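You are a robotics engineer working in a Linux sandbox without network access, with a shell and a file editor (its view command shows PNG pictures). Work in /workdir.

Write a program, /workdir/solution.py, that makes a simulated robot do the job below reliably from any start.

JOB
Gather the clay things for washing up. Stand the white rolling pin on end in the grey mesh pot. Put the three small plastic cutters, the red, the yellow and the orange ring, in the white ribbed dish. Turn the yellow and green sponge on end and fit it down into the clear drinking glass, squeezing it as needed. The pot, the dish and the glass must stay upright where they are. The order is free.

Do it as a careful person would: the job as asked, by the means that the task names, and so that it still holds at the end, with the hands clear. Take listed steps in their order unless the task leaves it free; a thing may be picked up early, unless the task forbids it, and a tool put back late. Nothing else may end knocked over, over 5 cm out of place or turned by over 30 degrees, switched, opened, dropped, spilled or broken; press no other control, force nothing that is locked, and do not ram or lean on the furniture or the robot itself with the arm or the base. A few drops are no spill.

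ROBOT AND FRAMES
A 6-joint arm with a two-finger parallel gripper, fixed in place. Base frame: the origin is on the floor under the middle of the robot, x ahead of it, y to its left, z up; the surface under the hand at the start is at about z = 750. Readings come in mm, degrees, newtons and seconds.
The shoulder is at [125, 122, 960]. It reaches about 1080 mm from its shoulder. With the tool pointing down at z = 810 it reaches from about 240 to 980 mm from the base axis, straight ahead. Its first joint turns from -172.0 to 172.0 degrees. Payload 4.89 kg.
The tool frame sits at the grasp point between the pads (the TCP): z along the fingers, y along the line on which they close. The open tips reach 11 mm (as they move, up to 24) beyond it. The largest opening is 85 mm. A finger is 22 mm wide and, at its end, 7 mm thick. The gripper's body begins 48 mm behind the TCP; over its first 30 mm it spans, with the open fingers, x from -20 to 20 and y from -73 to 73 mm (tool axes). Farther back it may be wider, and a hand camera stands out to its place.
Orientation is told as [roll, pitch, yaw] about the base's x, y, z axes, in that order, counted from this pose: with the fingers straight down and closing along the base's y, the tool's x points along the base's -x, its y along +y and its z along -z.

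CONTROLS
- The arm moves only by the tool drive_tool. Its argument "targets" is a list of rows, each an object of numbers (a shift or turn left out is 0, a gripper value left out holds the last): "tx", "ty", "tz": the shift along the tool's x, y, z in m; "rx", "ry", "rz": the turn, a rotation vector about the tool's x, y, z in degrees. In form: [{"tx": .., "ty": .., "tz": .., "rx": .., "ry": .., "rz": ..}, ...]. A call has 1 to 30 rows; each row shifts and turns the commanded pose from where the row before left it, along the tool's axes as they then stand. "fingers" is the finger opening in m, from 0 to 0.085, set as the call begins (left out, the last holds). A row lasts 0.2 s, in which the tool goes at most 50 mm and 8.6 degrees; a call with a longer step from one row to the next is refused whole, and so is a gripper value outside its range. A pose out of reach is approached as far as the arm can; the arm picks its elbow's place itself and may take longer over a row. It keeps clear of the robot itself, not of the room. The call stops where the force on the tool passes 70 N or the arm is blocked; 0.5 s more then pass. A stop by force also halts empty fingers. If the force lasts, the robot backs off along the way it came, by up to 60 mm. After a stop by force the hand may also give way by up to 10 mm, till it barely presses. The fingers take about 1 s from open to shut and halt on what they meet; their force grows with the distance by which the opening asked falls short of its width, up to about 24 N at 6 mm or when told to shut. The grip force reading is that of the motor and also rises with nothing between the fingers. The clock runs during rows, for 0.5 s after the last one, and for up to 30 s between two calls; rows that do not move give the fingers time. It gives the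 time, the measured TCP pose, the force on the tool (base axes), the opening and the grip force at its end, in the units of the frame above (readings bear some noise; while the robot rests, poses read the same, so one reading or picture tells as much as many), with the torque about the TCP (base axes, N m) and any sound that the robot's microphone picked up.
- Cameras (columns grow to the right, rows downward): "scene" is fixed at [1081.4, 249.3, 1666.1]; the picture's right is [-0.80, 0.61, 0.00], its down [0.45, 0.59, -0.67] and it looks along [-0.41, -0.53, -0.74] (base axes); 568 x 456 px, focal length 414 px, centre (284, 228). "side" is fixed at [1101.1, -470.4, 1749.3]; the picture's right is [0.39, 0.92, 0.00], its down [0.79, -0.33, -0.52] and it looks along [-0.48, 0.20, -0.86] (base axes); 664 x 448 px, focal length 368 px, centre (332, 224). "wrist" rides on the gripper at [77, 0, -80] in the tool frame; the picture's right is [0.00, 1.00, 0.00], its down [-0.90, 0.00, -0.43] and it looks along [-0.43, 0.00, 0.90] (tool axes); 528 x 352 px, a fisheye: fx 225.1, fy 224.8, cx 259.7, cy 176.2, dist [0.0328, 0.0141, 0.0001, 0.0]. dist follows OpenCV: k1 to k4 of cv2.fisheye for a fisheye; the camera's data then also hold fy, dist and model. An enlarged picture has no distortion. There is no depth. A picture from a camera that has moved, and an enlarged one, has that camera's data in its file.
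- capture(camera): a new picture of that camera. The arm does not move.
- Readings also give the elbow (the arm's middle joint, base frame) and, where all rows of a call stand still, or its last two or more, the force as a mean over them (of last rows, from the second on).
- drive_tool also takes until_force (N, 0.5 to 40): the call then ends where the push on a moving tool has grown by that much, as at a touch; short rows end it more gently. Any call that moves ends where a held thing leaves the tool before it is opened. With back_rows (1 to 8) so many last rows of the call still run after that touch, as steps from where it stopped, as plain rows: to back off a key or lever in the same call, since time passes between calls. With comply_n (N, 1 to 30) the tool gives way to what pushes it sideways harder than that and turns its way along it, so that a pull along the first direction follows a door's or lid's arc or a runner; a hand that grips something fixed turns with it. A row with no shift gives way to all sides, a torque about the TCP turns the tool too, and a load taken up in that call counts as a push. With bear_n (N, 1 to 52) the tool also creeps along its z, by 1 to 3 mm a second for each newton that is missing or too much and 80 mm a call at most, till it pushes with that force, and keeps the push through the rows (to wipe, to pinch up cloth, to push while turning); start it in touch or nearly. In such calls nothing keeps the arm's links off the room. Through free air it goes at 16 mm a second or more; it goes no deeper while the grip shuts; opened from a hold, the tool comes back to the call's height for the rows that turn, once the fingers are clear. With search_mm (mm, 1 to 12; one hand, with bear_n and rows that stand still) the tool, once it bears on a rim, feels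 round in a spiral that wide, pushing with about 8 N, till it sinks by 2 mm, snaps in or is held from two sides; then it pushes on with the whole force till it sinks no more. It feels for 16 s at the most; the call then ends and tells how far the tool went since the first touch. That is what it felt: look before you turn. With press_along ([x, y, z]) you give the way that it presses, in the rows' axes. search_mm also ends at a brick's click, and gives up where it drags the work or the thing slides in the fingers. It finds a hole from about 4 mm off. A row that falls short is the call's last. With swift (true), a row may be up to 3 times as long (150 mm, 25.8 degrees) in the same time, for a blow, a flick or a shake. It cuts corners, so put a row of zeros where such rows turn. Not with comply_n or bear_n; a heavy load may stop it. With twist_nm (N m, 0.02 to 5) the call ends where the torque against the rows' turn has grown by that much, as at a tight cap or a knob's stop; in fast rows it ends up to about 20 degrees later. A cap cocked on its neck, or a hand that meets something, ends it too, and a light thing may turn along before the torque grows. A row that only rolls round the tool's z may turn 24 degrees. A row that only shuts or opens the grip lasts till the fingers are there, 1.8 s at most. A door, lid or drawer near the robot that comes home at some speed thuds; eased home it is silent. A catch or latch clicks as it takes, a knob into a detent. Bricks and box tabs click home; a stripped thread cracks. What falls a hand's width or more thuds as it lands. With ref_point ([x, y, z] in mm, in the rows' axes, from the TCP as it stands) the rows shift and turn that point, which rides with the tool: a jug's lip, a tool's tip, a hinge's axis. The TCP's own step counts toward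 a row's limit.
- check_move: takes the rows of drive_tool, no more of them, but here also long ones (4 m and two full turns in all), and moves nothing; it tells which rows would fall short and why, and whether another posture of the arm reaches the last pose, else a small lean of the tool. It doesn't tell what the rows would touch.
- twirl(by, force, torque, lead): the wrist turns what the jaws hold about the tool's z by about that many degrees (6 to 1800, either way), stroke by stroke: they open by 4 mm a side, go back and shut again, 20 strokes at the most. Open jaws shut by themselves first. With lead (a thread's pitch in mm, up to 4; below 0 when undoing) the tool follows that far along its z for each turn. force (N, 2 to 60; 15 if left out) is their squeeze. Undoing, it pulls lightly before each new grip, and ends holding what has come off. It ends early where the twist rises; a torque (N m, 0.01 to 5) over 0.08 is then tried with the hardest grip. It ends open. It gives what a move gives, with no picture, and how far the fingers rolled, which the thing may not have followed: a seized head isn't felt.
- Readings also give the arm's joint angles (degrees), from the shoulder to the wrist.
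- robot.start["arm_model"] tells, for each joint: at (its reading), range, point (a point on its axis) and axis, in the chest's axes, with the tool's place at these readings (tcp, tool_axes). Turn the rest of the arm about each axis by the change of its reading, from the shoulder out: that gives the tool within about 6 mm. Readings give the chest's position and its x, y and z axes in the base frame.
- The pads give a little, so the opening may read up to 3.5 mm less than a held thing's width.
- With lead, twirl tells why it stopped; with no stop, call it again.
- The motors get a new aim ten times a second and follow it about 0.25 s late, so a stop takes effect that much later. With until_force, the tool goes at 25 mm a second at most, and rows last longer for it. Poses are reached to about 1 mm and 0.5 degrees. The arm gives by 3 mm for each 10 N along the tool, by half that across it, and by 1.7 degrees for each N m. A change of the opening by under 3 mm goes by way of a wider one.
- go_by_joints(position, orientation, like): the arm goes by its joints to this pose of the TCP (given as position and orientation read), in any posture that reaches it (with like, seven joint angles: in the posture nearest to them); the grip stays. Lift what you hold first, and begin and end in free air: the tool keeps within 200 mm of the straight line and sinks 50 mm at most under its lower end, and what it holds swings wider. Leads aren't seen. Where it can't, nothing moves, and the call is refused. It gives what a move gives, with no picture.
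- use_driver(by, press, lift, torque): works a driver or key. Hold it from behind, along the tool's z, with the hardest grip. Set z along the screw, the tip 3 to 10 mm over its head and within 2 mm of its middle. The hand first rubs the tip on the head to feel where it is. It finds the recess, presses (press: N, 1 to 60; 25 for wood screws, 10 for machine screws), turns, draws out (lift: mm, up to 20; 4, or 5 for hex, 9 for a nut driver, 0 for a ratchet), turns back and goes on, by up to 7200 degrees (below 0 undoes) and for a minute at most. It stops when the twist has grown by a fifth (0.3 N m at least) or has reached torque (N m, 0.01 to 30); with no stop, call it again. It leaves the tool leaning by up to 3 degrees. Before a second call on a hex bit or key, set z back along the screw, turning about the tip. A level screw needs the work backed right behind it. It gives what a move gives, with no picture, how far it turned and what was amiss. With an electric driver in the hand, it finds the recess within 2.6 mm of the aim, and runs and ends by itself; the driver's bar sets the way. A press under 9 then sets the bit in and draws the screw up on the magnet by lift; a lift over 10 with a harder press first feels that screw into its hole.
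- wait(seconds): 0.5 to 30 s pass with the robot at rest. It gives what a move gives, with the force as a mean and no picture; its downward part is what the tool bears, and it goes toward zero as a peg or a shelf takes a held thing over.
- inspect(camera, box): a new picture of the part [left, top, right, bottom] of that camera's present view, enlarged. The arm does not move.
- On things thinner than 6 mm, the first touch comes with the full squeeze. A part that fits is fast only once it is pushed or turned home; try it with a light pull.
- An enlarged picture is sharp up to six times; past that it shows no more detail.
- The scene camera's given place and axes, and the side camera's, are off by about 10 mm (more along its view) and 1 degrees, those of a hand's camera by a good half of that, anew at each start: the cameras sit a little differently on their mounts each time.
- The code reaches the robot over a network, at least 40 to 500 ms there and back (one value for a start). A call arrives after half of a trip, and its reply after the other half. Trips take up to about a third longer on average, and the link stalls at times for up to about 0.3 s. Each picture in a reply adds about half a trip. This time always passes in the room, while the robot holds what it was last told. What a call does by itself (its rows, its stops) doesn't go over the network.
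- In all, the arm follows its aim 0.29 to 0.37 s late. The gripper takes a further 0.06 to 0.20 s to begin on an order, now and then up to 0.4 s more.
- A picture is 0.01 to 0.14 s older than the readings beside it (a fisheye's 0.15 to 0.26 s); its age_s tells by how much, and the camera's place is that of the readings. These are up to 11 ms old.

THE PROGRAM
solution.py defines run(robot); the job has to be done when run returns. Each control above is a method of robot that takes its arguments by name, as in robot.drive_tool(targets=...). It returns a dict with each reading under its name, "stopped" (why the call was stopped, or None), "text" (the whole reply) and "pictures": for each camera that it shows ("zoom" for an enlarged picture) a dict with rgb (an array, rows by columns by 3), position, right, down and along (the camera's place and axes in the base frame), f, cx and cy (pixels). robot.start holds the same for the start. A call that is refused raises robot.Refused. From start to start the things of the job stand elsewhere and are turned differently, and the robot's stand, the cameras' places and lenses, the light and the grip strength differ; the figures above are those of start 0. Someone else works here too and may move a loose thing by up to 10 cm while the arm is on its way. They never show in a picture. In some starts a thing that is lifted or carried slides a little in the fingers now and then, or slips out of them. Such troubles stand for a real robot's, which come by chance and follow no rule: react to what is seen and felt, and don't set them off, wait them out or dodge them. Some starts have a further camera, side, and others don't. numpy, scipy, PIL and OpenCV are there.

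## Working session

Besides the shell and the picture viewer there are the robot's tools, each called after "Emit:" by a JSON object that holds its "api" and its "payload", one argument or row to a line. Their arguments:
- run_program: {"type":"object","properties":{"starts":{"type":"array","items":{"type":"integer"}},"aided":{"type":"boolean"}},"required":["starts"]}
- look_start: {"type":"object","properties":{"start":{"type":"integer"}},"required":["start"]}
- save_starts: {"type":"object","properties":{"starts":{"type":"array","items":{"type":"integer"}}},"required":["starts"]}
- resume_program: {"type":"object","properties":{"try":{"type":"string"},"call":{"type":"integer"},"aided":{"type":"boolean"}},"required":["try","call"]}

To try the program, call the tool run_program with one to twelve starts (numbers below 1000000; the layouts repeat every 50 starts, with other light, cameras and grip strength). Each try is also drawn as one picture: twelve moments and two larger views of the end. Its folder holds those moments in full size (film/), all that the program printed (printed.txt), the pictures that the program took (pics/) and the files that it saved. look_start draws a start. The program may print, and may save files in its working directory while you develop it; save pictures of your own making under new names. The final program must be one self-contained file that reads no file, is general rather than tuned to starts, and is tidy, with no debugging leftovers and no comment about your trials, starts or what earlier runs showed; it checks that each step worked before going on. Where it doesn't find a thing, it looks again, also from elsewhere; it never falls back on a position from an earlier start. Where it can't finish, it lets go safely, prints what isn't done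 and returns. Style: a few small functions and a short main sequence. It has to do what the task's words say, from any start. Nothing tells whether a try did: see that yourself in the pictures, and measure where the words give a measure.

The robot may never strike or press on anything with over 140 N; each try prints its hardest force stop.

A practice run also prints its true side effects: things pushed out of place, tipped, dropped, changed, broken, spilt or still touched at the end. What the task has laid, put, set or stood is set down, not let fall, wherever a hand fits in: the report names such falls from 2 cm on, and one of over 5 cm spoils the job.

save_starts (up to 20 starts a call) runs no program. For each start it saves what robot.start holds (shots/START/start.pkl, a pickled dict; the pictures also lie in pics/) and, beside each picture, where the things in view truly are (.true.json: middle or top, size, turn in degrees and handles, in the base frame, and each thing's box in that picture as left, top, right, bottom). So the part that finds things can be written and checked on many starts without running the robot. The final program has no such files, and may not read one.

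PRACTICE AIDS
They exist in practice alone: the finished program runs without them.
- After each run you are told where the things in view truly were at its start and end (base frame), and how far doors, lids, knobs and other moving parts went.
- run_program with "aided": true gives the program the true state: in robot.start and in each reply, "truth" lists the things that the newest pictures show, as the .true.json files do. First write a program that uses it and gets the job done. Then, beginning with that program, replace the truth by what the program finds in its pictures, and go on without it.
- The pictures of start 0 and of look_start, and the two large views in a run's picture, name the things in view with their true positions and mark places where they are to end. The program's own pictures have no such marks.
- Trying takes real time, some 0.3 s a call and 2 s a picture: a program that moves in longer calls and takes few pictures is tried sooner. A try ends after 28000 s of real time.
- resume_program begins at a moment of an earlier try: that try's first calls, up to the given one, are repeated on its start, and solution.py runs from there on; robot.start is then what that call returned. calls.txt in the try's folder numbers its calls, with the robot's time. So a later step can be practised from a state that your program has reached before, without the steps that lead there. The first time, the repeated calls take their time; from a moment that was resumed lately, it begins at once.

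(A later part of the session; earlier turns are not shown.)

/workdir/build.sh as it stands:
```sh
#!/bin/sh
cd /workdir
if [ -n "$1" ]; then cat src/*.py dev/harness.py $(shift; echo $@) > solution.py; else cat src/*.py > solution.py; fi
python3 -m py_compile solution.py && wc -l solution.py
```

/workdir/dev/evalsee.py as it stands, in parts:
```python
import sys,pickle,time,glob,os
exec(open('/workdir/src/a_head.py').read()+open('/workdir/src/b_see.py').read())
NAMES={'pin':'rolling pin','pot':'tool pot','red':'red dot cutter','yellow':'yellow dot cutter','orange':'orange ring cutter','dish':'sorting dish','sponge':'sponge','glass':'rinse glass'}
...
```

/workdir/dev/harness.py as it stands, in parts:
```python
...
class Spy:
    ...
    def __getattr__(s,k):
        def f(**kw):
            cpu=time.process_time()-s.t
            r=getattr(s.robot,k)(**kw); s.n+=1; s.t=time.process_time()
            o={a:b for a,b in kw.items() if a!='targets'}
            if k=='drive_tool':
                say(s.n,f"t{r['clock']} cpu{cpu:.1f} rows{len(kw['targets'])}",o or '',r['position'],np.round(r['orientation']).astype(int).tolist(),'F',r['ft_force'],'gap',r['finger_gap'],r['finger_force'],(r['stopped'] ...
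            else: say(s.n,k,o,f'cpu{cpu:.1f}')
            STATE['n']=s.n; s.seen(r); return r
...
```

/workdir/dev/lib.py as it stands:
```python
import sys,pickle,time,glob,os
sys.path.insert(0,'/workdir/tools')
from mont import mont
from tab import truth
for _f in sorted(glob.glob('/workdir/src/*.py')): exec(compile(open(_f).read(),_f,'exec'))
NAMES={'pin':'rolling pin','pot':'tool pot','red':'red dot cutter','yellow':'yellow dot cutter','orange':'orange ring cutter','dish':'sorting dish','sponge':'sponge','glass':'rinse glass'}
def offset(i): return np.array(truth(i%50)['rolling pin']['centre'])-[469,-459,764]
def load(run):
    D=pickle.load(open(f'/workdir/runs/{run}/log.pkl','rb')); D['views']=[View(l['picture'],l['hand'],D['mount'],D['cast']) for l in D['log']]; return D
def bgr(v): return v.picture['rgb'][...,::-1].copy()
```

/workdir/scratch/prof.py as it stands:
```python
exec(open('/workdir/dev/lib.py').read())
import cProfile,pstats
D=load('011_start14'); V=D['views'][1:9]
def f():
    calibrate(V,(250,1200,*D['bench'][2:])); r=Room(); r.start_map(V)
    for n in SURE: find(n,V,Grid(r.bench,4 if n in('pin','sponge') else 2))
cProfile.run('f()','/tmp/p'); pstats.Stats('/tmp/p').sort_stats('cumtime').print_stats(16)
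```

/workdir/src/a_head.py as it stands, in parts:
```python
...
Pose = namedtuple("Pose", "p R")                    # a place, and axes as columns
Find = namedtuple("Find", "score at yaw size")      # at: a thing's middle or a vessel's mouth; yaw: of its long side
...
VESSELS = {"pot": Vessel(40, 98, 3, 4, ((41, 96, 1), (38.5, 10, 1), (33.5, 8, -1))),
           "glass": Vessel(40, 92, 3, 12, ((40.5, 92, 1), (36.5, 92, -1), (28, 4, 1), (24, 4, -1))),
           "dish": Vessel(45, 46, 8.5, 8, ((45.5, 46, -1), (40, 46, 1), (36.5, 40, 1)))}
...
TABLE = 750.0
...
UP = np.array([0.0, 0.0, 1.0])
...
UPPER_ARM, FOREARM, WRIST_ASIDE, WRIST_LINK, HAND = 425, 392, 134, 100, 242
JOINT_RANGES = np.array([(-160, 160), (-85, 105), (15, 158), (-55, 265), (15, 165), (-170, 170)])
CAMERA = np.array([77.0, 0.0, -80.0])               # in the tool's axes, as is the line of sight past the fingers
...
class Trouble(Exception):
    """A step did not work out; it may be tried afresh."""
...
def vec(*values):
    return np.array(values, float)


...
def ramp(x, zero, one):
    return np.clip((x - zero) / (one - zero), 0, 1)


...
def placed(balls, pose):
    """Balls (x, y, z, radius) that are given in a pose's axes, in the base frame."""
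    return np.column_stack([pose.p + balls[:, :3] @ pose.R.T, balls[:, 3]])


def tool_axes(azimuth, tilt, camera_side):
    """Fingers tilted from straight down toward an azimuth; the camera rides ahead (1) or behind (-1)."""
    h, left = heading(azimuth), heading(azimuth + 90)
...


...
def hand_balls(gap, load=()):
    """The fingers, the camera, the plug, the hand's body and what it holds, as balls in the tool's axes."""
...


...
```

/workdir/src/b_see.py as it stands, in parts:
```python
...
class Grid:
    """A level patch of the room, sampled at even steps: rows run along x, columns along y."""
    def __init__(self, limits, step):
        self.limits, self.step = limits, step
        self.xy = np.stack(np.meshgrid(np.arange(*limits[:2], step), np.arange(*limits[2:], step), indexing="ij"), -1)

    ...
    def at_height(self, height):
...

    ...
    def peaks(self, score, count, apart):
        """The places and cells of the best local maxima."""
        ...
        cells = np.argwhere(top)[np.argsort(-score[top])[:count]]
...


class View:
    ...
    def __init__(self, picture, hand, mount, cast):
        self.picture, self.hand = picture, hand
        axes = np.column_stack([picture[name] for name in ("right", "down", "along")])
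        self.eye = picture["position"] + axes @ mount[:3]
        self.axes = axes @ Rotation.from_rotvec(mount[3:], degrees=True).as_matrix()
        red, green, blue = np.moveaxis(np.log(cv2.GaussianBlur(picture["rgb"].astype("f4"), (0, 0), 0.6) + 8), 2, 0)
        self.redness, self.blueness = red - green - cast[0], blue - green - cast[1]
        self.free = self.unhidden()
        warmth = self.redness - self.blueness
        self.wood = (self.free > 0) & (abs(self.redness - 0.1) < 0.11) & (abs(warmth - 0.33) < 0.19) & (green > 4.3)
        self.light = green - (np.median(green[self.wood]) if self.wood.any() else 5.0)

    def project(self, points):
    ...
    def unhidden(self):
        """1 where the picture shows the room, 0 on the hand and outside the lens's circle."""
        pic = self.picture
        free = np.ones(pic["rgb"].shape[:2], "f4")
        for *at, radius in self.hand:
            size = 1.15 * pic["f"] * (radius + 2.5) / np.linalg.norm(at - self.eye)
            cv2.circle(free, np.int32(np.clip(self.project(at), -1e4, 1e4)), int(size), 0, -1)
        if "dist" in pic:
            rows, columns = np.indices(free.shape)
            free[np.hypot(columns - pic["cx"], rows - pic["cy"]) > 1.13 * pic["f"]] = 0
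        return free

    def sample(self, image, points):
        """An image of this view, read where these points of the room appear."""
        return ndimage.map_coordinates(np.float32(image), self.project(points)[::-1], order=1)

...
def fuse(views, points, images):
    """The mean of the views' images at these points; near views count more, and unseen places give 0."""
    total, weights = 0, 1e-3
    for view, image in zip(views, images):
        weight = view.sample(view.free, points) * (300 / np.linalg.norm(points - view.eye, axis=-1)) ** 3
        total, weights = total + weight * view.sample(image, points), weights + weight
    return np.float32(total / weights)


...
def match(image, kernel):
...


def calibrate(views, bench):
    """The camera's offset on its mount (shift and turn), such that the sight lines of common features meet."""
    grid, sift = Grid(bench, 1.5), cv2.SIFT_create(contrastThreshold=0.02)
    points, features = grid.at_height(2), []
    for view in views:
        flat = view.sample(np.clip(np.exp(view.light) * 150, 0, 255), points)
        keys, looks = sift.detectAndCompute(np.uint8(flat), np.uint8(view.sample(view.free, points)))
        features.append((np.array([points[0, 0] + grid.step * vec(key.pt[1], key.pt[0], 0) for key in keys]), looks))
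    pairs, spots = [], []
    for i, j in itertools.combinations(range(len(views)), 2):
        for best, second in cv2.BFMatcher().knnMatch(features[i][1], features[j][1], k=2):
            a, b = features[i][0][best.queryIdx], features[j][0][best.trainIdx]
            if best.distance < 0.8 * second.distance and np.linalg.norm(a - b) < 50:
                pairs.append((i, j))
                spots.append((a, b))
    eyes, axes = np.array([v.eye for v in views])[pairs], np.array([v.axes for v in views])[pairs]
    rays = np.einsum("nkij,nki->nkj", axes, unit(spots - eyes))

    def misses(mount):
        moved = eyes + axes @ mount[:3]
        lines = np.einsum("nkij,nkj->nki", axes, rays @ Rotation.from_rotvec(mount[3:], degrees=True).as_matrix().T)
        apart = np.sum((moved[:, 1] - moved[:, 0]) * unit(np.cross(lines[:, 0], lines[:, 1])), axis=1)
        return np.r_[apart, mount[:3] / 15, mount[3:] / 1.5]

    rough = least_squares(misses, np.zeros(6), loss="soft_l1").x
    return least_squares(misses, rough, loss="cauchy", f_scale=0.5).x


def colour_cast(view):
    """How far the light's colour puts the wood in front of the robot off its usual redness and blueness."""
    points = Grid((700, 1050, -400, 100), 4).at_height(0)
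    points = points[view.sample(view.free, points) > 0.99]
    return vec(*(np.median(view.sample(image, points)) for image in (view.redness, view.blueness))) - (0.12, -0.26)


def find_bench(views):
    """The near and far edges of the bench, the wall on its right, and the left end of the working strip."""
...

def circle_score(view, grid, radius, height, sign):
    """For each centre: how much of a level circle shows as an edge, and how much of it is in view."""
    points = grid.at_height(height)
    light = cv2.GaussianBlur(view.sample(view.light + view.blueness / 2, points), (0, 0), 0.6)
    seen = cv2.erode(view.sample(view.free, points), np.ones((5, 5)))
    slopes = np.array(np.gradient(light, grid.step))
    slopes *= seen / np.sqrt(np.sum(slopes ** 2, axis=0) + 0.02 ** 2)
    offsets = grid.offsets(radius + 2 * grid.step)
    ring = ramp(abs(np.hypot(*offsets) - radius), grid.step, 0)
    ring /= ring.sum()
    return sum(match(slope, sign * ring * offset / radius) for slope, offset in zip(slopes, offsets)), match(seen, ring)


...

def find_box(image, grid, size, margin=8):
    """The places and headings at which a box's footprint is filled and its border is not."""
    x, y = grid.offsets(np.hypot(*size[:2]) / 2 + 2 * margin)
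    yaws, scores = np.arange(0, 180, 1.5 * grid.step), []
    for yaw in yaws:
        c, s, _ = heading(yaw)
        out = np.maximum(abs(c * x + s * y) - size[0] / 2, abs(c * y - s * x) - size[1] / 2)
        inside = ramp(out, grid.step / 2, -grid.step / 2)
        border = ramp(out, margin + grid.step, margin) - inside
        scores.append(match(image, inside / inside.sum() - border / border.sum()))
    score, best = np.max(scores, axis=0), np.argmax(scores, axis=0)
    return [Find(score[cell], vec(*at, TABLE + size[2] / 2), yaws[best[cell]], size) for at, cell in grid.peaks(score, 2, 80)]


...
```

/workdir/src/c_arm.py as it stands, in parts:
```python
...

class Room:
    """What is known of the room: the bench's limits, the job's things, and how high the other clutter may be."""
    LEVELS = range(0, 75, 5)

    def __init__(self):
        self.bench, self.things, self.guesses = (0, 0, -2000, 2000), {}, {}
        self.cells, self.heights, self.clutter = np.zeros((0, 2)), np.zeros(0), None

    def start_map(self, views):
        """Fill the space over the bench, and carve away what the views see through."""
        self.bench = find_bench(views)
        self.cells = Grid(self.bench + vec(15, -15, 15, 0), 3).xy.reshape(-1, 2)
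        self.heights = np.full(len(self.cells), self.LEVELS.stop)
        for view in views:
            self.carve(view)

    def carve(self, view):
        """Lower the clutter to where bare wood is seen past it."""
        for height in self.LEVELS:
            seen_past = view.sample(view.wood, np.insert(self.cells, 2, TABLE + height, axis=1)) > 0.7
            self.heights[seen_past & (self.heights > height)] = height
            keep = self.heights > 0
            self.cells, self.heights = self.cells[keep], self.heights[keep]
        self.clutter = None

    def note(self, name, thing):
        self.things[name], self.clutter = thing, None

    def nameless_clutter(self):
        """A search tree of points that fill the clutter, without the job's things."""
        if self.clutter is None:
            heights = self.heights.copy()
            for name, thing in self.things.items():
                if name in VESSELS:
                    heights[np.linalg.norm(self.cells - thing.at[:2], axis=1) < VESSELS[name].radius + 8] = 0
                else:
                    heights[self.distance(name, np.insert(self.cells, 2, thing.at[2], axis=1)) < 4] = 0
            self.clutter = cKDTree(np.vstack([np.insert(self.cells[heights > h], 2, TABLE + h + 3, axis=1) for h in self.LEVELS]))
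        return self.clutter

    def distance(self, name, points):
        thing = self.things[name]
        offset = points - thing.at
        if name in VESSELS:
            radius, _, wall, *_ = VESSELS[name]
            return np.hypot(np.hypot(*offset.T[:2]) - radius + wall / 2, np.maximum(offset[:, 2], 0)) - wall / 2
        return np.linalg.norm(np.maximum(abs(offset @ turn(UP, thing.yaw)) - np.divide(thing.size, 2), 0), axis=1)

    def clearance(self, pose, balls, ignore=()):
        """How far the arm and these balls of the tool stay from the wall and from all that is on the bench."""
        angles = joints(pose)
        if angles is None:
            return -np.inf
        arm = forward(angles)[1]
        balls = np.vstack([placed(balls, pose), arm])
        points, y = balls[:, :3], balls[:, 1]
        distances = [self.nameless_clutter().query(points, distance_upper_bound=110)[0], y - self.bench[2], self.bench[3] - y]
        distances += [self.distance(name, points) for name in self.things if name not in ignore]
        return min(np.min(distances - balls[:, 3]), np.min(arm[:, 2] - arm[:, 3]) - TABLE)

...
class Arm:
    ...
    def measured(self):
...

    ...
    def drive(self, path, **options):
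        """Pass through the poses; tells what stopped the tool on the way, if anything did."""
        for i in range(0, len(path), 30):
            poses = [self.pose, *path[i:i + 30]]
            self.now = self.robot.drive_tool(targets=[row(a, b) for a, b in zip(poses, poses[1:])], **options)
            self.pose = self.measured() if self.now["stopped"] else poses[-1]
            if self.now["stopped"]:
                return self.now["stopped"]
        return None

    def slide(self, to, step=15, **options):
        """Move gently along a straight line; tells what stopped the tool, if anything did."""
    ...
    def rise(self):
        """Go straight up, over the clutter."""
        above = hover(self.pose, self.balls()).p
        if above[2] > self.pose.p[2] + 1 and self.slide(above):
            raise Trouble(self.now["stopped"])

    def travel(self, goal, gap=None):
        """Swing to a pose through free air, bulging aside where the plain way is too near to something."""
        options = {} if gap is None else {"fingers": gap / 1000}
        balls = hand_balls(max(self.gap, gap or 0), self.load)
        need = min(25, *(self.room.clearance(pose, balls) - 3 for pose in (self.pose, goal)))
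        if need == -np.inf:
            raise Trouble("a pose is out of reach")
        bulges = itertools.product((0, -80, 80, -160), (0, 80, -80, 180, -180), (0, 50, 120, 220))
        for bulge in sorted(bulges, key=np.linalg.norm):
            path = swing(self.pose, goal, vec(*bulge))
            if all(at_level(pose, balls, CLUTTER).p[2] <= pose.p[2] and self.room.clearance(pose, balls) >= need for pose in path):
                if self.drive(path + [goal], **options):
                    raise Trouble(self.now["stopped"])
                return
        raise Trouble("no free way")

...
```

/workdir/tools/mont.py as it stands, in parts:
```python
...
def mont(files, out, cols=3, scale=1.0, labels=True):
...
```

View /workdir/scratch/m.png

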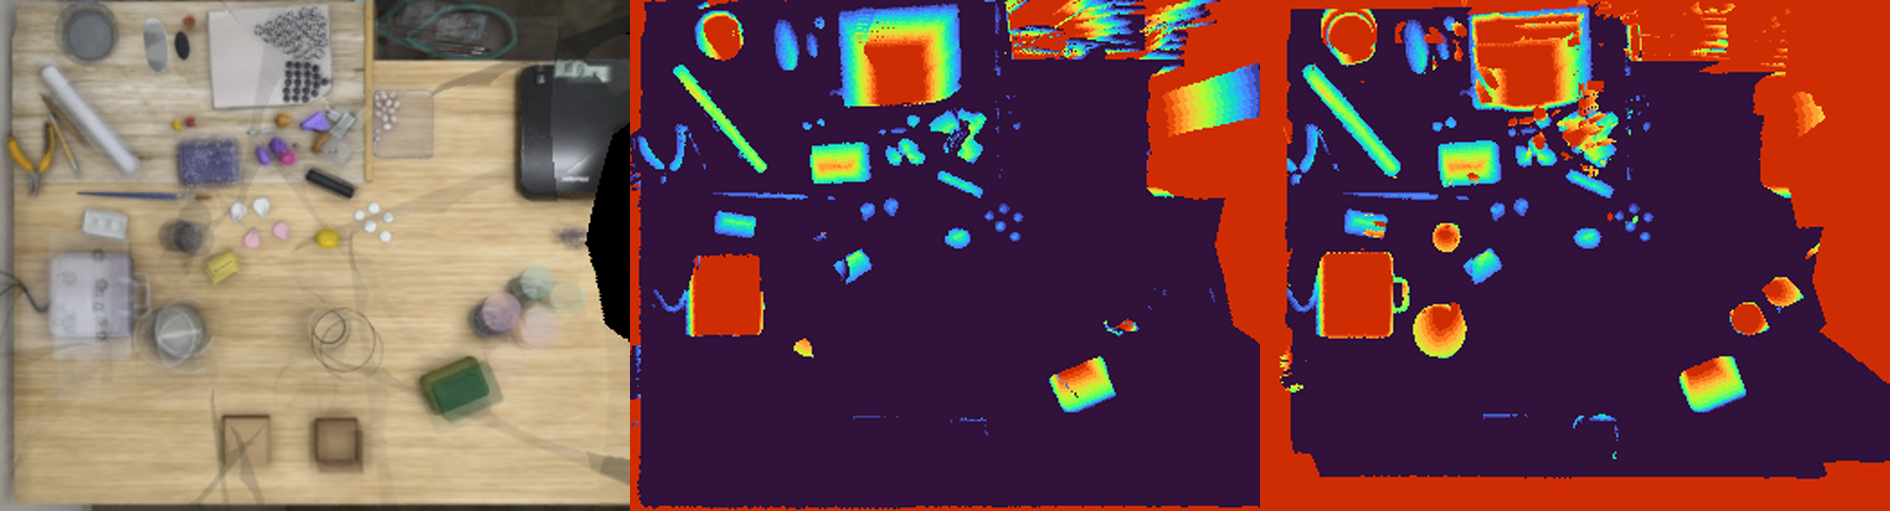

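View /workdir/scratch/m2.png

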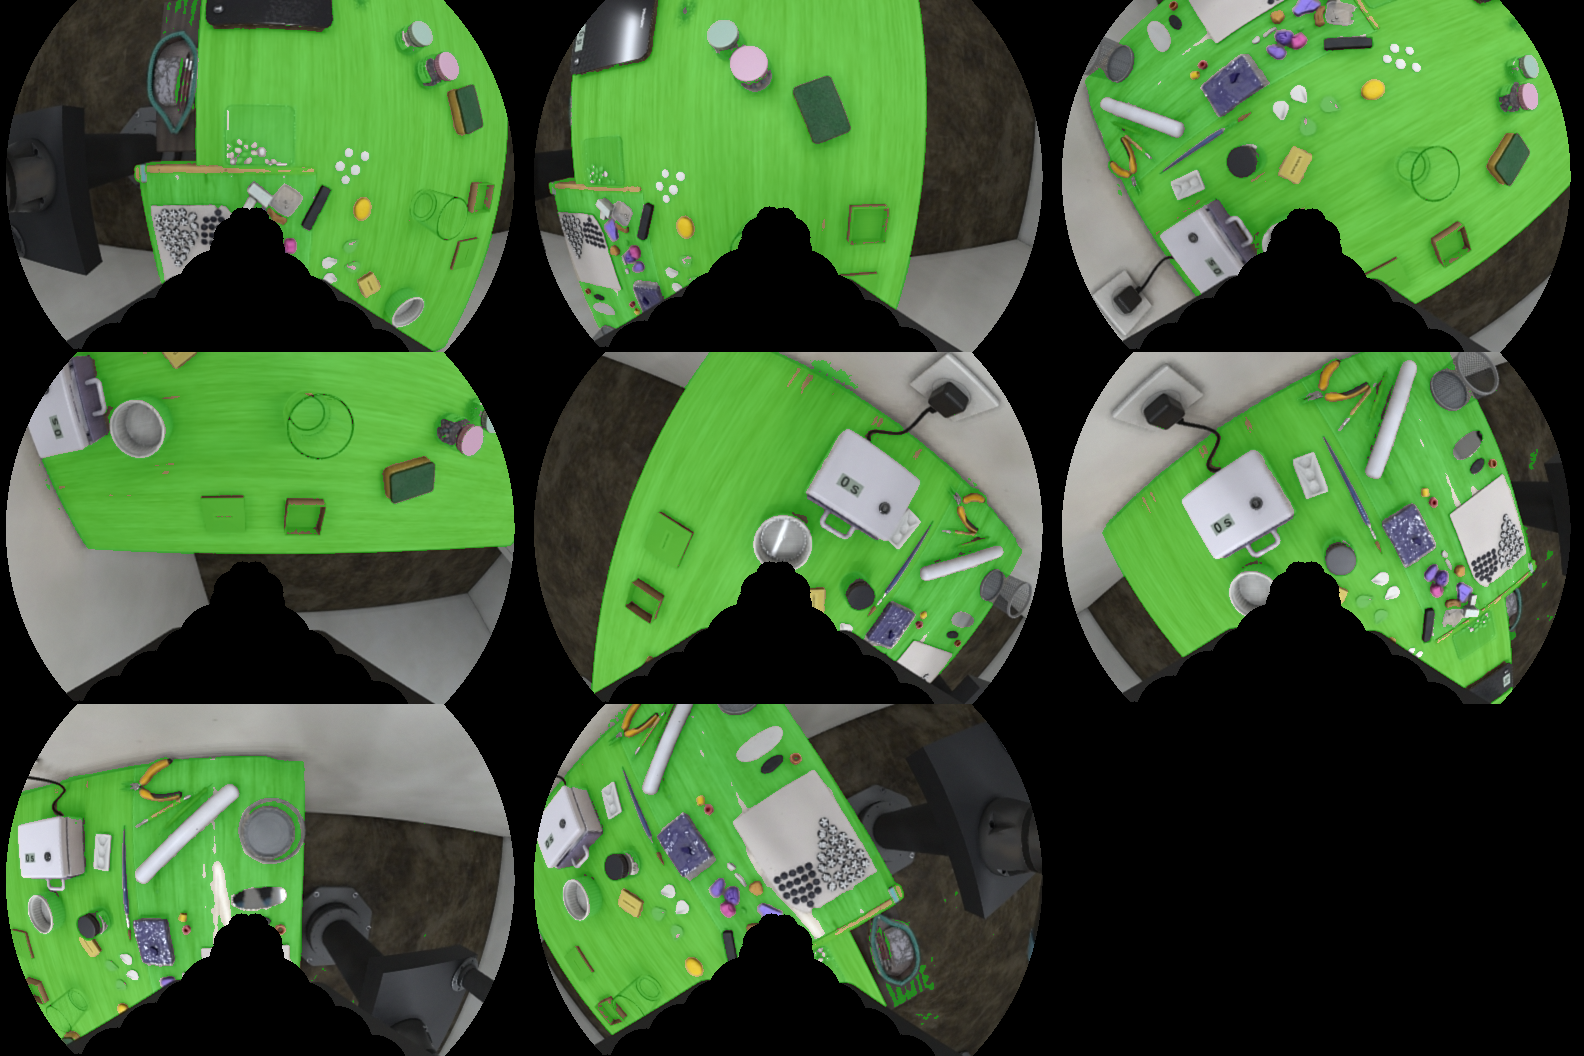

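```bash
cd /workdir && python3 - <<'E'
s=open('src/a_head.py').read()
s=s.replace('(15, 165), (-170, 170)','(15, 143), (-170, 170)')
open('src/a_head.py','w').write(s)

s=open('src/b_see.py').read()
def rep(a,b):
    global s
    assert a in s,a
    s=s.replace(a,b)
rep('''        self.limits, self.step = limits, step
''','''        self.step = step
''')
rep('(self.free > 0) &','self.free &')
rep('''        """1 where the picture shows the room, 0 on the hand and outside the lens's circle."""
        pic = self.picture
        free = np.ones(pic["rgb"].shape[:2], "f4")''','''        """Where the picture shows the room: not on the hand, and not outside the lens's circle."""
        pic = self.picture
        free = np.ones(pic["rgb"].shape[:2], "u1")''')
rep('''        return free

''','''        return free > 0

''')
rep('''        """An image of this view, read where these points of the room appear."""
        return ndimage.map_coordinates(np.float32(image), self.project(points)[::-1], order=1)''','''        """An image of this view, read where these points of the room appear; NaN where they are hidden."""
        return ndimage.map_coordinates(np.where(self.free, image, np.nan), self.project(points)[::-1], order=1, cval=np.nan)''')
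rep('''        weight = view.sample(view.free, points) * (300 / np.linalg.norm(points - view.eye, axis=-1)) ** 3
        total, weights = total + weight * view.sample(image, points), weights + weight
    return np.float32(total / weights)''','''        values = view.sample(image, points)
        weight = np.isfinite(values) * (300 / np.linalg.norm(points - view.eye, axis=-1)) ** 3
        total, weights = total + weight * np.nan_to_num(values), weights + weight
    return total / weights''')
rep('''sift.detectAndCompute(np.uint8(flat), np.uint8(view.sample(view.free, points)))''','''sift.detectAndCompute(np.uint8(np.nan_to_num(flat)), np.uint8(np.isfinite(flat)))''')
rep('''    points = points[view.sample(view.free, points) > 0.99]
    return vec(*(np.median(''','''    return vec(*(np.nanmedian(''')
a=s.index('def circle_score'); b=s.index('def find_box')
s=s[:a]+'''def circle_score(views, grid, radius, height, sign):
    """For each centre: how much of a level circle shows as an edge in the views, and how much of it they see."""
    edges, seen = 0, 0
    for view in views:
        light = cv2.GaussianBlur(view.sample(view.light + view.blueness / 2, grid.at_height(height)), (3, 3), 0.6)
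        slopes = np.array(np.gradient(light, grid.step))
        slopes /= np.sqrt(np.sum(slopes ** 2, axis=0) + 0.02 ** 2)
        edges, seen = edges + np.nan_to_num(slopes), seen + np.isfinite(slopes[0])
    offsets = grid.offsets(radius + 2 * grid.step)
    ring = ramp(abs(np.hypot(*offsets) - radius), grid.step, 0)
    ring /= ring.sum()
    return sum(match(edge, sign * ring * offset / radius) for edge, offset in zip(edges, offsets)), match(seen, ring)


def find_vessel(views, grid, name):
    """Places where the vessel's circles show as edges, each at its own height."""
    vessel = VESSELS[name]
    edges, seen = np.sum([circle_score(views, grid, *circle) for circle in vessel.circles], axis=0)
    score = edges / (seen + 0.15 * len(vessel.circles) * len(views) ** 0.5)
    return [Find(score[cell], vec(*at, TABLE + vessel.height), 0, None) for at, cell in grid.peaks(score, 3, 60)]


'''+s[b:]
open('src/b_see.py','w').write(s)

s=open('src/c_arm.py').read()
a=s.index('class Room'); b=s.index('    def distance')
s=s[:a]+'''class Room:
    """What is known of the room: the bench's limits, the job's things, and points at which there may be clutter."""

    def __init__(self):
        self.bench, self.things, self.guesses = (0, 0, -2000, 2000), {}, {}
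        self.points, self.tree = np.zeros((0, 3)), None

    def start_map(self, views):
        """Fill the space over the bench with points, and carve away those that the views see past."""
        self.bench = find_bench(views)
        layers = [Grid(self.bench + (10 + 0.7 * height) * vec(1, -1, 1, 0), 3).at_height(height) for height in range(3, 80, 5)]
        self.points = np.vstack([layer.reshape(-1, 3) for layer in layers])
        for view in views:
            self.carve(view)

    def carve(self, view):
        self.points, self.tree = self.points[~(view.sample(view.wood, self.points) > 0.7)], None

    def note(self, name, thing):
        self.things[name], self.tree = thing, None

    def clutter(self):
        """A search tree of the points that belong to none of the job's things."""
        if self.tree is None:
            points = self.points
            for name, thing in self.things.items():
                if name in VESSELS:
                    points = points[np.hypot(*(points - thing.at).T[:2]) > VESSELS[name].radius + 8]
                else:
                    points = points[self.distance(name, points * (1, 1, 0) + thing.at * UP) > 4]
            self.tree = cKDTree(points)
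        return self.tree

'''+s[b:]
rep('self.nameless_clutter()','self.clutter()')
rep('''            self.pose = self.measured() if self.now["stopped"] else poses[-1]
            if self.now["stopped"]:
                return self.now["stopped"]
''','''            stop = self.now["stopped"] or ("a row fell short" if "out of reach" in self.now["text"] else None)
            self.pose = self.measured() if stop else poses[-1]
            if stop:
                return stop
''')
rep('''        if above[2] > self.pose.p[2] + 1 and self.slide(above):
            raise Trouble(self.now["stopped"])
''','''        stop = above[2] > self.pose.p[2] + 1 and self.slide(above)
        if stop:
            raise Trouble(stop)
''')
rep('''                if self.drive(path + [goal], **options):
                    raise Trouble(self.now["stopped"])
''','''                stop = self.drive(path + [goal], **options)
                if stop:
                    raise Trouble(stop)
''')
open('src/c_arm.py','w').write(s)
s=open('dev/harness.py').read()
rep("(r['stopped'] or '')[:110]","(r['stopped'] or '')[:70],'SHORT' if 'out of reach' in r['text'] else ''")
open('dev/harness.py','w').write(s)
E
./build.sh dev; python3 scratch/prof.py | tail -19 | head -9| cut -c1-150
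```

```text
893 solution.py
   ncalls  tottime  percall  cumtime  percall filename:lineno(function)
        1    0.000    0.000   10.782   10.782 {built-in method builtins.exec}
        1    0.002    0.002   10.782   10.782 <string>:1(<module>)
        1    0.003    0.003   10.780   10.780 /workdir/scratch/prof.py:4(f)
        8    0.000    0.000    7.440    0.930 /workdir/src/b_see.py:215(find)
        3    0.002    0.001    3.800    1.267 /workdir/src/b_see.py:160(find_vessel)
       10    0.194    0.019    3.775    0.377 /workdir/src/b_see.py:146(circle_score)
      153    0.016    0.000    3.592    0.023 /workdir/src/b_see.py:97(match)
      153    3.576    0.023    3.576    0.023 {filter2D}
```

Emit:
{"api": "run_program", "payload": {
  "starts": [14,2,5],
  "aided": true
}}

```text
start 14: the program ran to its end; ended at 411 s after 157 calls; force stops 0; side effects: none; picture: runs/015_start14/film.png
truly, at the start (base frame, mm): rolling pin middle [519.0, -459.0, 764.0], turned 41.0 degrees; tool pot middle [380.0, -460.0, 799.0], turned -90.0 degrees; red dot cutter middle [524.0, -293.0, 756.0], turned -90.0 degrees; sorting dish middle [869.0, -311.0, 773.0], turned 131.0 degrees; yellow dot cutter middle [531.0, -316.0, 756.0], turned -105.0 degrees; orange ring cutter middle [357.0, -295.0, 755.0], turned 95.0 degrees; sponge middle [957.0, 143.0, 766.0]; rinse glass middle [863.0, -64.0, 796.0], turned 116.0 degrees; oval steel scraper middle [395.0, -351.0, 752.0], turned 8.0 degrees; black clay patty middle [396.0, -307.0, 753.0]; ball stylus middle [520.0, -503.0, 755.0], turned 41.0 degrees; needle tool middle [556.0, -504.0, 754.0], turned 25.0 degrees; daisy charm middle [371.0, -179.0, 758.0], turned -90.0 degrees; chain-nose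 pliers middle [586.0, -540.0, 756.0], turned -90.0 degrees; daisy charm middle [364.0, -162.0, 758.0], turned -90.0 degrees; two-flower charm middle [382.0, -164.0, 758.0], turned -150.0 degrees
truly, at the end (base frame, mm): rolling pin middle [383.0, -462.0, 866.0], turned 160.0 degrees; tool pot middle [380.0, -460.0, 799.0], turned -90.0 degrees; red dot cutter middle [878.0, -328.0, 764.0], turned -76.0 degrees; sorting dish middle [869.0, -311.0, 773.0], turned 131.0 degrees; yellow dot cutter middle [864.0, -301.0, 764.0], turned -57.0 degrees; orange ring cutter middle [881.0, -303.0, 763.0], turned 172.0 degrees; sponge middle [957.0, 143.0, 766.0]; rinse glass middle [863.0, -64.0, 796.0], turned 116.0 degrees; oval steel scraper middle [395.0, -351.0, 752.0], turned 8.0 degrees; black clay patty middle [396.0, -307.0, 753.0]; ball stylus middle [520.0, -503.0, 755.0], turned 41.0 degrees; dark purple clay offcut middle [586.0, -253.0, 775.0]; needle tool middle [556.0, -504.0, 754.0], turned 25.0 degrees; wrapped purple clay block middle [592.0, -261.0, 760.0], turned -86.0 degrees; daisy charm middle [371.0, -179.0, 758.0], turned -90.0 degrees; chain-nose pliers middle [586.0, -540.0, 756.0], turned -90.0 degrees
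truly, parts that move: UV lamp start key slides from 0 (shut) to 2 (open) mm: -0 at the start, -0 to -0 on the way, -0 at the end; UV lamp drawer slides from 0 (shut) to 85 (open) mm: 0 at the start, 0 to 0 on the way, 0 at the end; dial turns from 0 (shut) to 355 (open) degrees: 0 at the start, 0 to 0 on the way, 0 at the end; pliers handle turns from 0 (shut) to 14 (open) degrees: -0 at the start, -0 to -0 on the way, -0 at the end
the fingers met something on the way to the sponge
the fingers met something on the way to the sponge
the fingers met something on the way to the sponge
the fingers met something on the way to the sponge
not done sponge

start 2: the program ran to its end; ended at 264 s after 133 calls; force stops 0; side effects: none; picture: runs/015_start2/film.png
truly, at the start (base frame, mm): rolling pin middle [569.0, -409.0, 764.0], turned 41.0 degrees; tool pot middle [430.0, -410.0, 799.0], turned -90.0 degrees; red dot cutter middle [574.0, -243.0, 756.0], turned -90.0 degrees; sorting dish middle [930.0, -240.0, 773.0], turned 40.0 degrees; yellow dot cutter middle [581.0, -266.0, 756.0], turned -105.0 degrees; orange ring cutter middle [447.0, -476.0, 755.0], turned -122.0 degrees; sponge middle [1004.0, -37.0, 766.0]; rinse glass middle [889.0, 61.0, 796.0], turned 110.0 degrees; daisy charm middle [421.0, -129.0, 758.0], turned -90.0 degrees; two-flower charm middle [432.0, -114.0, 758.0], turned -150.0 degrees; two-flower charm middle [440.0, -98.0, 758.0], turned -60.0 degrees; daisy charm middle [414.0, -112.0, 758.0], turned -90.0 degrees; daisy charm middle [422.0, -95.0, 758.0], turned -90.0 degrees; baking tile middle [464.0, -111.0, 753.0], turned -90.0 degrees; two-flower charm middle [451.0, -81.0, 758.0], turned -100.0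 degrees; daisy charm middle [434.0, -80.0, 758.0], turned -90.0 degrees
truly, at the end (base frame, mm): rolling pin middle [431.0, -411.0, 866.0], turned -21.0 degrees; tool pot middle [430.0, -410.0, 799.0], turned -90.0 degrees; sorting dish middle [930.0, -240.0, 773.0], turned 40.0 degrees; yellow dot cutter middle [925.0, -231.0, 764.0], turned -57.0 degrees; orange ring cutter middle [944.0, -230.0, 763.0], turned -43.0 degrees; sponge middle [1004.0, -37.0, 766.0]; rinse glass middle [889.0, 61.0, 796.0], turned 110.0 degrees; oval steel scraper middle [445.0, -301.0, 752.0], turned 8.0 degrees; black clay patty middle [446.0, -257.0, 753.0]; ball stylus middle [570.0, -453.0, 755.0], turned 41.0 degrees; dark purple clay offcut middle [636.0, -203.0, 775.0]; needle tool middle [606.0, -455.0, 754.0], turned 25.0 degrees; wrapped purple clay block middle [642.0, -211.0, 760.0], turned -86.0 degrees; chain-nose pliers middle [636.0, -490.0, 756.0], turned -90.0 degrees; resin brush middle [695.0, -320.0, 755.0], turned 88.0 degrees; baking tile middle [464.0, -111.0, 753.0], turned -90.0 degrees
truly, parts that move: UV lamp start key slides from 0 (shut) to 2 (open) mm: -0 at the start, -0 to -0 on the way, -0 at the end; UV lamp drawer slides from 0 (shut) to 85 (open) mm: 0 at the start, 0 to 0 on the way, 0 at the end; pliers handle turns from 0 (shut) to 14 (open) degrees: -0 at the start, -0 to -0 on the way, -0 at the end
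no pose is clear of the room
no pose is clear of the room
no pose is clear of the room
no pose is clear of the room
not done sponge

start 5: the program ran to its end; ended at 329 s after 141 calls; force stops 0; side effects: none; picture: runs/015_start5/film.png
truly, at the start (base frame, mm): rolling pin middle [469.0, -659.0, 764.0], turned 41.0 degrees; tool pot middle [330.0, -660.0, 799.0], turned -90.0 degrees; red dot cutter middle [474.0, -493.0, 756.0], turned -90.0 degrees; sorting dish middle [896.0, -247.0, 773.0], turned 75.0 degrees; yellow dot cutter middle [481.0, -516.0, 756.0], turned -105.0 degrees; orange ring cutter middle [412.0, -543.0, 755.0], turned -78.0 degrees; sponge middle [946.0, -104.0, 766.0]; rinse glass middle [782.0, -210.0, 796.0], turned 10.0 degrees; black clay patty middle [346.0, -507.0, 753.0]; oval steel scraper middle [345.0, -551.0, 752.0], turned 8.0 degrees; daisy charm middle [321.0, -379.0, 758.0], turned -90.0 degrees; daisy charm middle [314.0, -362.0, 758.0], turned -90.0 degrees; daisy charm middle [305.0, -344.0, 758.0], turned -90.0 degrees; daisy charm middle [299.0, -327.0, 758.0], turned -90.0 degrees; two-flower charm middle [332.0, -364.0, 758.0], turned -150.0 degrees; daisy charm middle [322.0, -345.0, 758.0], turned -90.0 degrees
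truly, at the end (base frame, mm): rolling pin middle [331.0, -660.0, 866.0], turned 95.0 degrees; tool pot middle [330.0, -660.0, 799.0], turned -90.0 degrees; sorting dish middle [896.0, -247.0, 773.0], turned 75.0 degrees; orange ring cutter middle [887.0, -261.0, 763.0], turned -10.0 degrees; sponge middle [782.0, -211.0, 809.0]; rinse glass middle [782.0, -210.0, 796.0], turned 10.0 degrees; oval steel scraper middle [345.0, -551.0, 752.0], turned 8.0 degrees; ball stylus middle [470.0, -703.0, 755.0], turned 41.0 degrees; black clay patty middle [346.0, -507.0, 753.0]; needle tool middle [506.0, -704.0, 754.0], turned 25.0 degrees; chain-nose pliers middle [536.0, -740.0, 756.0], turned -90.0 degrees; dark purple clay offcut middle [536.0, -453.0, 775.0]; wrapped purple clay block middle [542.0, -461.0, 760.0], turned -86.0 degrees; resin brush middle [595.0, -570.0, 755.0], turned 88.0 degrees; pliers handle middle [534.0, -772.0, 756.0], turned to -0.0 degrees (shut 0.0, open 14.0); resin jar lid middle [665.0, -500.0, 801.0], turned -98.0 degrees
truly, parts that move: UV lamp start key slides from 0 (shut) to 2 (open) mm: -0 at the start, -0 to -0 on the way, -0 at the end; UV lamp drawer slides from 0 (shut) to 85 (open) mm: 0 at the start, 0 to 0 on the way, 0 at the end; pliers handle turns from 0 (shut) to 14 (open) degrees: -0 at the start, -0 to -0 on the way, -0 at the end
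```

```bash
cd /workdir; n=$(grep -n "is_in orange" runs/015_start14/log.txt | cut -d: -f1); tail -n +$n runs/015_start14/log.txt | grep  "plan_grasp sponge\|until_force" | cut -c1-200 | head -17; grep -h "showing\|is_held sp" runs/015_*/log.txt | tr '\n' ' '; cat > scratch/hm.py <<'E'
exec(open('/workdir/dev/lib.py').read())
D=load('015_start14'); V=D['views']
r=Room(); r.start_map(V[1:9]); ims=[]
def draw():
    g=Grid((700,1100,0,400),1); rgb=np.dstack([fuse(V[1:9],g.at_height(66),[v.picture['rgb'][...,k] for v in V[1:9]]) for k in (2,1,0)]).astype('u1')
    for p in r.points[np.argsort(r.points[:,2])]:
        cv2.circle(rgb,(int(p[1]),int(p[0]-700)),0,cv2.applyColorMap(np.uint8([[(p[2]-750)*3]]),cv2.COLORMAP_TURBO)[0,0].tolist())
    return rgb
ims.append(draw())
k=[i for i,l in enumerate(D['log']) if l['tag'] and 'sponge' in l['tag'][1]]
for v in V[9:k[2]]: r.carve(v)
ims.append(draw()); ims+=[bgr(V[i]) for i in k[:2]]
mont(ims,'scratch/m.png',2,1.5)
E
python3 scratch/hm.py
```

```text
  >> plan_grasp sponge = [Pose([947.6 163.3 776.7] z[ 0.25 -0.59 -0.77] x[ 0.29 -0.71  0.64]) 76 Pose([10.  -0.  22.3] z[-0.64  0.    0.77] x[ 0.77 -0.    0.64])]
  >> plan_grasp sponge = [Pose([948.1 163.8 776.7] z[ 0.25 -0.59 -0.77] x[ 0.29 -0.71  0.64]) 76 Pose([10.  -0.  22.3] z[-0.64  0.    0.77] x[ 0.77 -0.    0.64])]
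100 t250.1 cpu0.0 rows13 {'until_force': 5.5} [949.9, 163.0, 796.4] [0, 40, 113] F [0.5, -0.3, 0.0] gap 75.6 0.0   
101 t252.5 cpu0.0 rows7 {'until_force': 4} [949.4, 164.6, 782.9] [0, 40, 113] F [0.1, 0.3, 0.0] gap 75.6 0.0 stopped in row 7: the force on the tool changed by as much as was aske  
  >> plan_grasp sponge = [Pose([948.6 162.8 776.7] z[ 0.25 -0.59 -0.77] x[ 0.29 -0.71  0.64]) 76 Pose([10.  -0.  22.3] z[-0.64  0.    0.77] x[ 0.77 -0.    0.64])]
  >> plan_grasp sponge = [Pose([947.6 163.3 776.7] z[ 0.25 -0.59 -0.77] x[ 0.29 -0.71  0.64]) 76 Pose([10.  -0.  22.3] z[-0.64  0.    0.77] x[ 0.77 -0.    0.64])]
111 t280.9 cpu0.0 rows13 {'until_force': 5.5} [948.1, 164.2, 797.9] [0, 40, 112] F [0.7, 0.1, 0.0] gap 75.6 0.1   
112 t283.4 cpu0.0 rows7 {'until_force': 4} [948.6, 164.8, 783.4] [0, 40, 113] F [0.2, -0.6, -0.3] gap 75.6 0.1 stopped in row 7: the force on the tool changed by as much as was aske  
  >> plan_grasp sponge = [Pose([948.1 162.3 776.7] z[ 0.25 -0.59 -0.77] x[ 0.29 -0.71  0.64]) 76 Pose([10.  -0.  22.3] z[-0.64  0.    0.77] x[ 0.77 -0.    0.64])]
  >> plan_grasp sponge = [Pose([948.6 162.8 776.7] z[ 0.25 -0.59 -0.77] x[ 0.29 -0.71  0.64]) 76 Pose([10.  -0.  22.3] z[-0.64  0.    0.77] x[ 0.77 -0.    0.64])]
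122 t312.0 cpu0.0 rows13 {'until_force': 5.5} [949.1, 164.1, 796.8] [0, 40, 112] F [0.1, 0.4, -0.8] gap 75.6 0.0   
123 t314.6 cpu0.0 rows7 {'until_force': 4} [949.4, 163.2, 781.4] [0, 40, 112] F [1.2, -0.4, 1.0] gap 75.6 0.1 stopped in row 7: the force on the tool changed by as much as was aske  
  >> plan_grasp sponge = [Pose([947.6 163.3 776.7] z[ 0.25 -0.59 -0.77] x[ 0.29 -0.71  0.64]) 76 Pose([10.  -0.  22.3] z[-0.64  0.    0.77] x[ 0.77 -0.    0.64])]
  >> plan_grasp sponge = [Pose([948.1 163.8 776.7] z[ 0.25 -0.59 -0.77] x[ 0.29 -0.71  0.64]) 76 Pose([10.  -0.  22.3] z[-0.64  0.    0.77] x[ 0.77 -0.    0.64])]
133 t343.1 cpu0.0 rows13 {'until_force': 5.5} [948.3, 164.7, 796.8] [0, 40, 112] F [-0.3, 0.2, -0.4] gap 75.6 0.0   
134 t345.6 cpu0.0 rows7 {'until_force': 4} [948.3, 164.9, 783.2] [0, 40, 113] F [0.2, -0.2, -0.4] gap 75.6 0.1 stopped in row 7: the force on the tool changed by as much as was aske  
144 t374.4 cpu0.0 rows14 {'until_force': 5.5} [532.1, -446.7, 797.0] [0, 40, 40] F [-0.1, -0.1, -0.4] gap 38.8 0.0   
  >> showing red = 129.14   >> showing yellow = 129.87   >> showing orange = 111.83   >> showing sponge = 0.90   >> showing sponge = 0.12   >> showing sponge = 0.00   >> showing sponge = 0.17   >> showing pin = 1915.84   >> showing red = 145.01   >> showing yellow = 135.62   >> showing orange = 125.80   >> showing sponge = 0.00   >> showing sponge = 0.00   >> showing sponge = 0.00   >> showing sponge = 0.00   >> showing pin = 1832.38   >> showing red = 140.09   >> showing yellow = 145.64   >> showing orange = 92.82   >> is_held sponge = True   >> is_held sponge = True   >> showing sponge = 2182.39   >> showing pin = 1821.46 
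Still running in the background as job /tmp/bash_jobs.1000/12ef2788463f (pid 2762).
```

View /workdir/scratch/m.png

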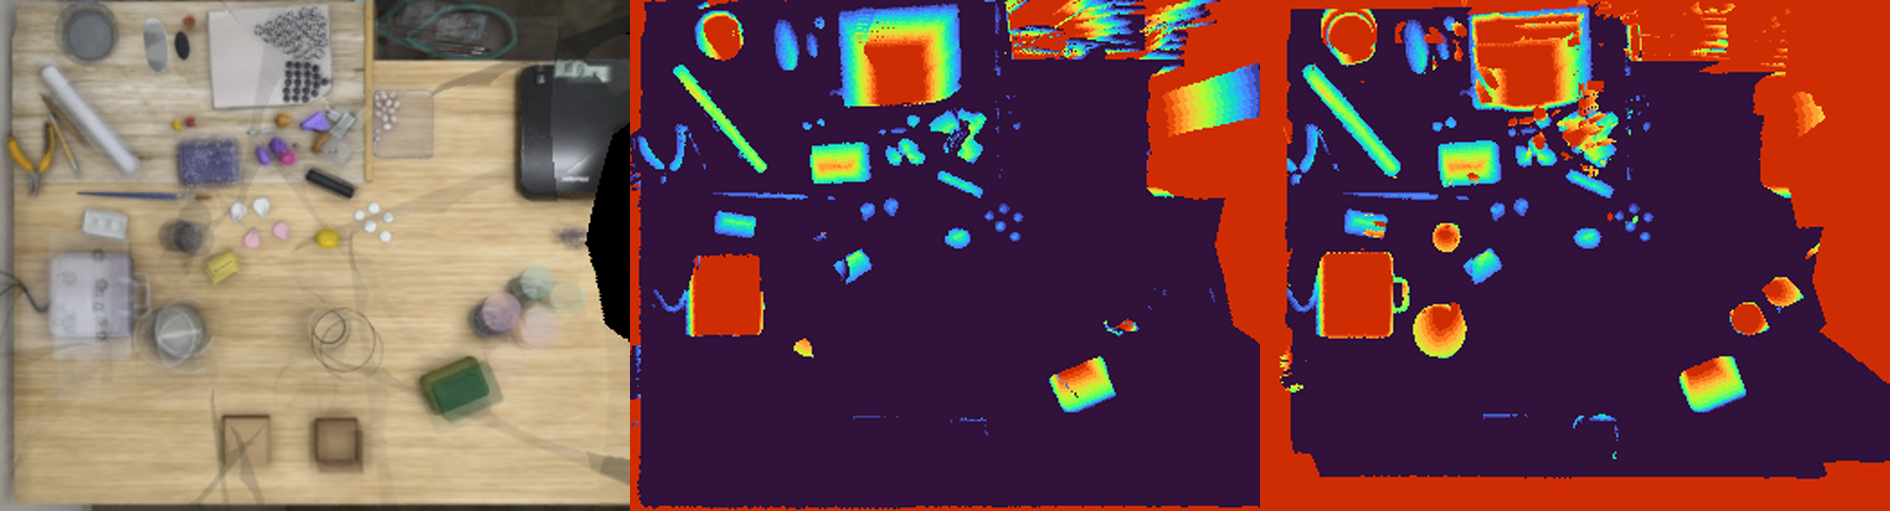

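```bash
kill -- -$(cat /tmp/bash_jobs.1000/12ef2788463f/pid); cd /workdir && cat >> dev/lib.py <<'E'
def hullpic(points,lim,base=None,s=1):
    im=np.zeros((lim[1]-lim[0],lim[3]-lim[2],3),'u1') if base is None else base
    p=points[(points[:,0]>lim[0])&(points[:,0]<lim[1]-2)&(points[:,1]>lim[2])&(points[:,1]<lim[3]-2)]; p=p[np.argsort(p[:,2])]
    c=cv2.applyColorMap(np.uint8((p[:,2:]-750)*3),cv2.COLORMAP_TURBO)[:,0]
    for d in (0,1): im[(p[:,0]-lim[0]).astype(int)+d,(p[:,1]-lim[2]).astype(int)]=c
    return im
def mosaic(V,lim,h=0):
    g=Grid(lim,1); return np.dstack([fuse(V,g.at_height(h),[v.picture['rgb'][...,k] for v in V]) for k in (2,1,0)]).astype('u1')
E
cat > scratch/hm.py <<'E'
exec(open('/workdir/dev/lib.py').read())
D=load('015_start14'); V=D['views']
r=Room(); r.start_map(V[1:9]); lim=(700,1100,0,400)
ims=[hullpic(r.points,lim,mosaic(V[1:9],lim,66))]
k=[i for i,l in enumerate(D['log']) if l['tag'] and 'sponge' in l['tag'][1]]
for v in V[9:k[2]]: r.carve(v)
ims.append(hullpic(r.points,lim,mosaic(V[1:9],lim,66))); ims+=[bgr(V[i]) for i in k[:2]]
pose=Pose(vec(949,164,782),tool_axes(-67,40,1))
B=placed(hand_balls(76),pose); d=cKDTree(r.points[r.points[:,2]>795]).query(B[:,:3])[0]-B[:,3]
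print(d.min(),B[d.argmin()],hand_balls(76)[d.argmin()])
for b in B:
    if b[2]-b[3]<830: cv2.circle(ims[1],(int(b[1]),int(b[0]-700)),int(b[3]),(255,255,255))
mont(ims,'scratch/m.png',2,1.5)
E
timeout 200 python3 scratch/hm.py
```

```text
7.7694966432238814 [880.21084868 173.05719872 823.96791035  11.        ] [  0.          59.78181818 -54.7852161   11.        ]
```

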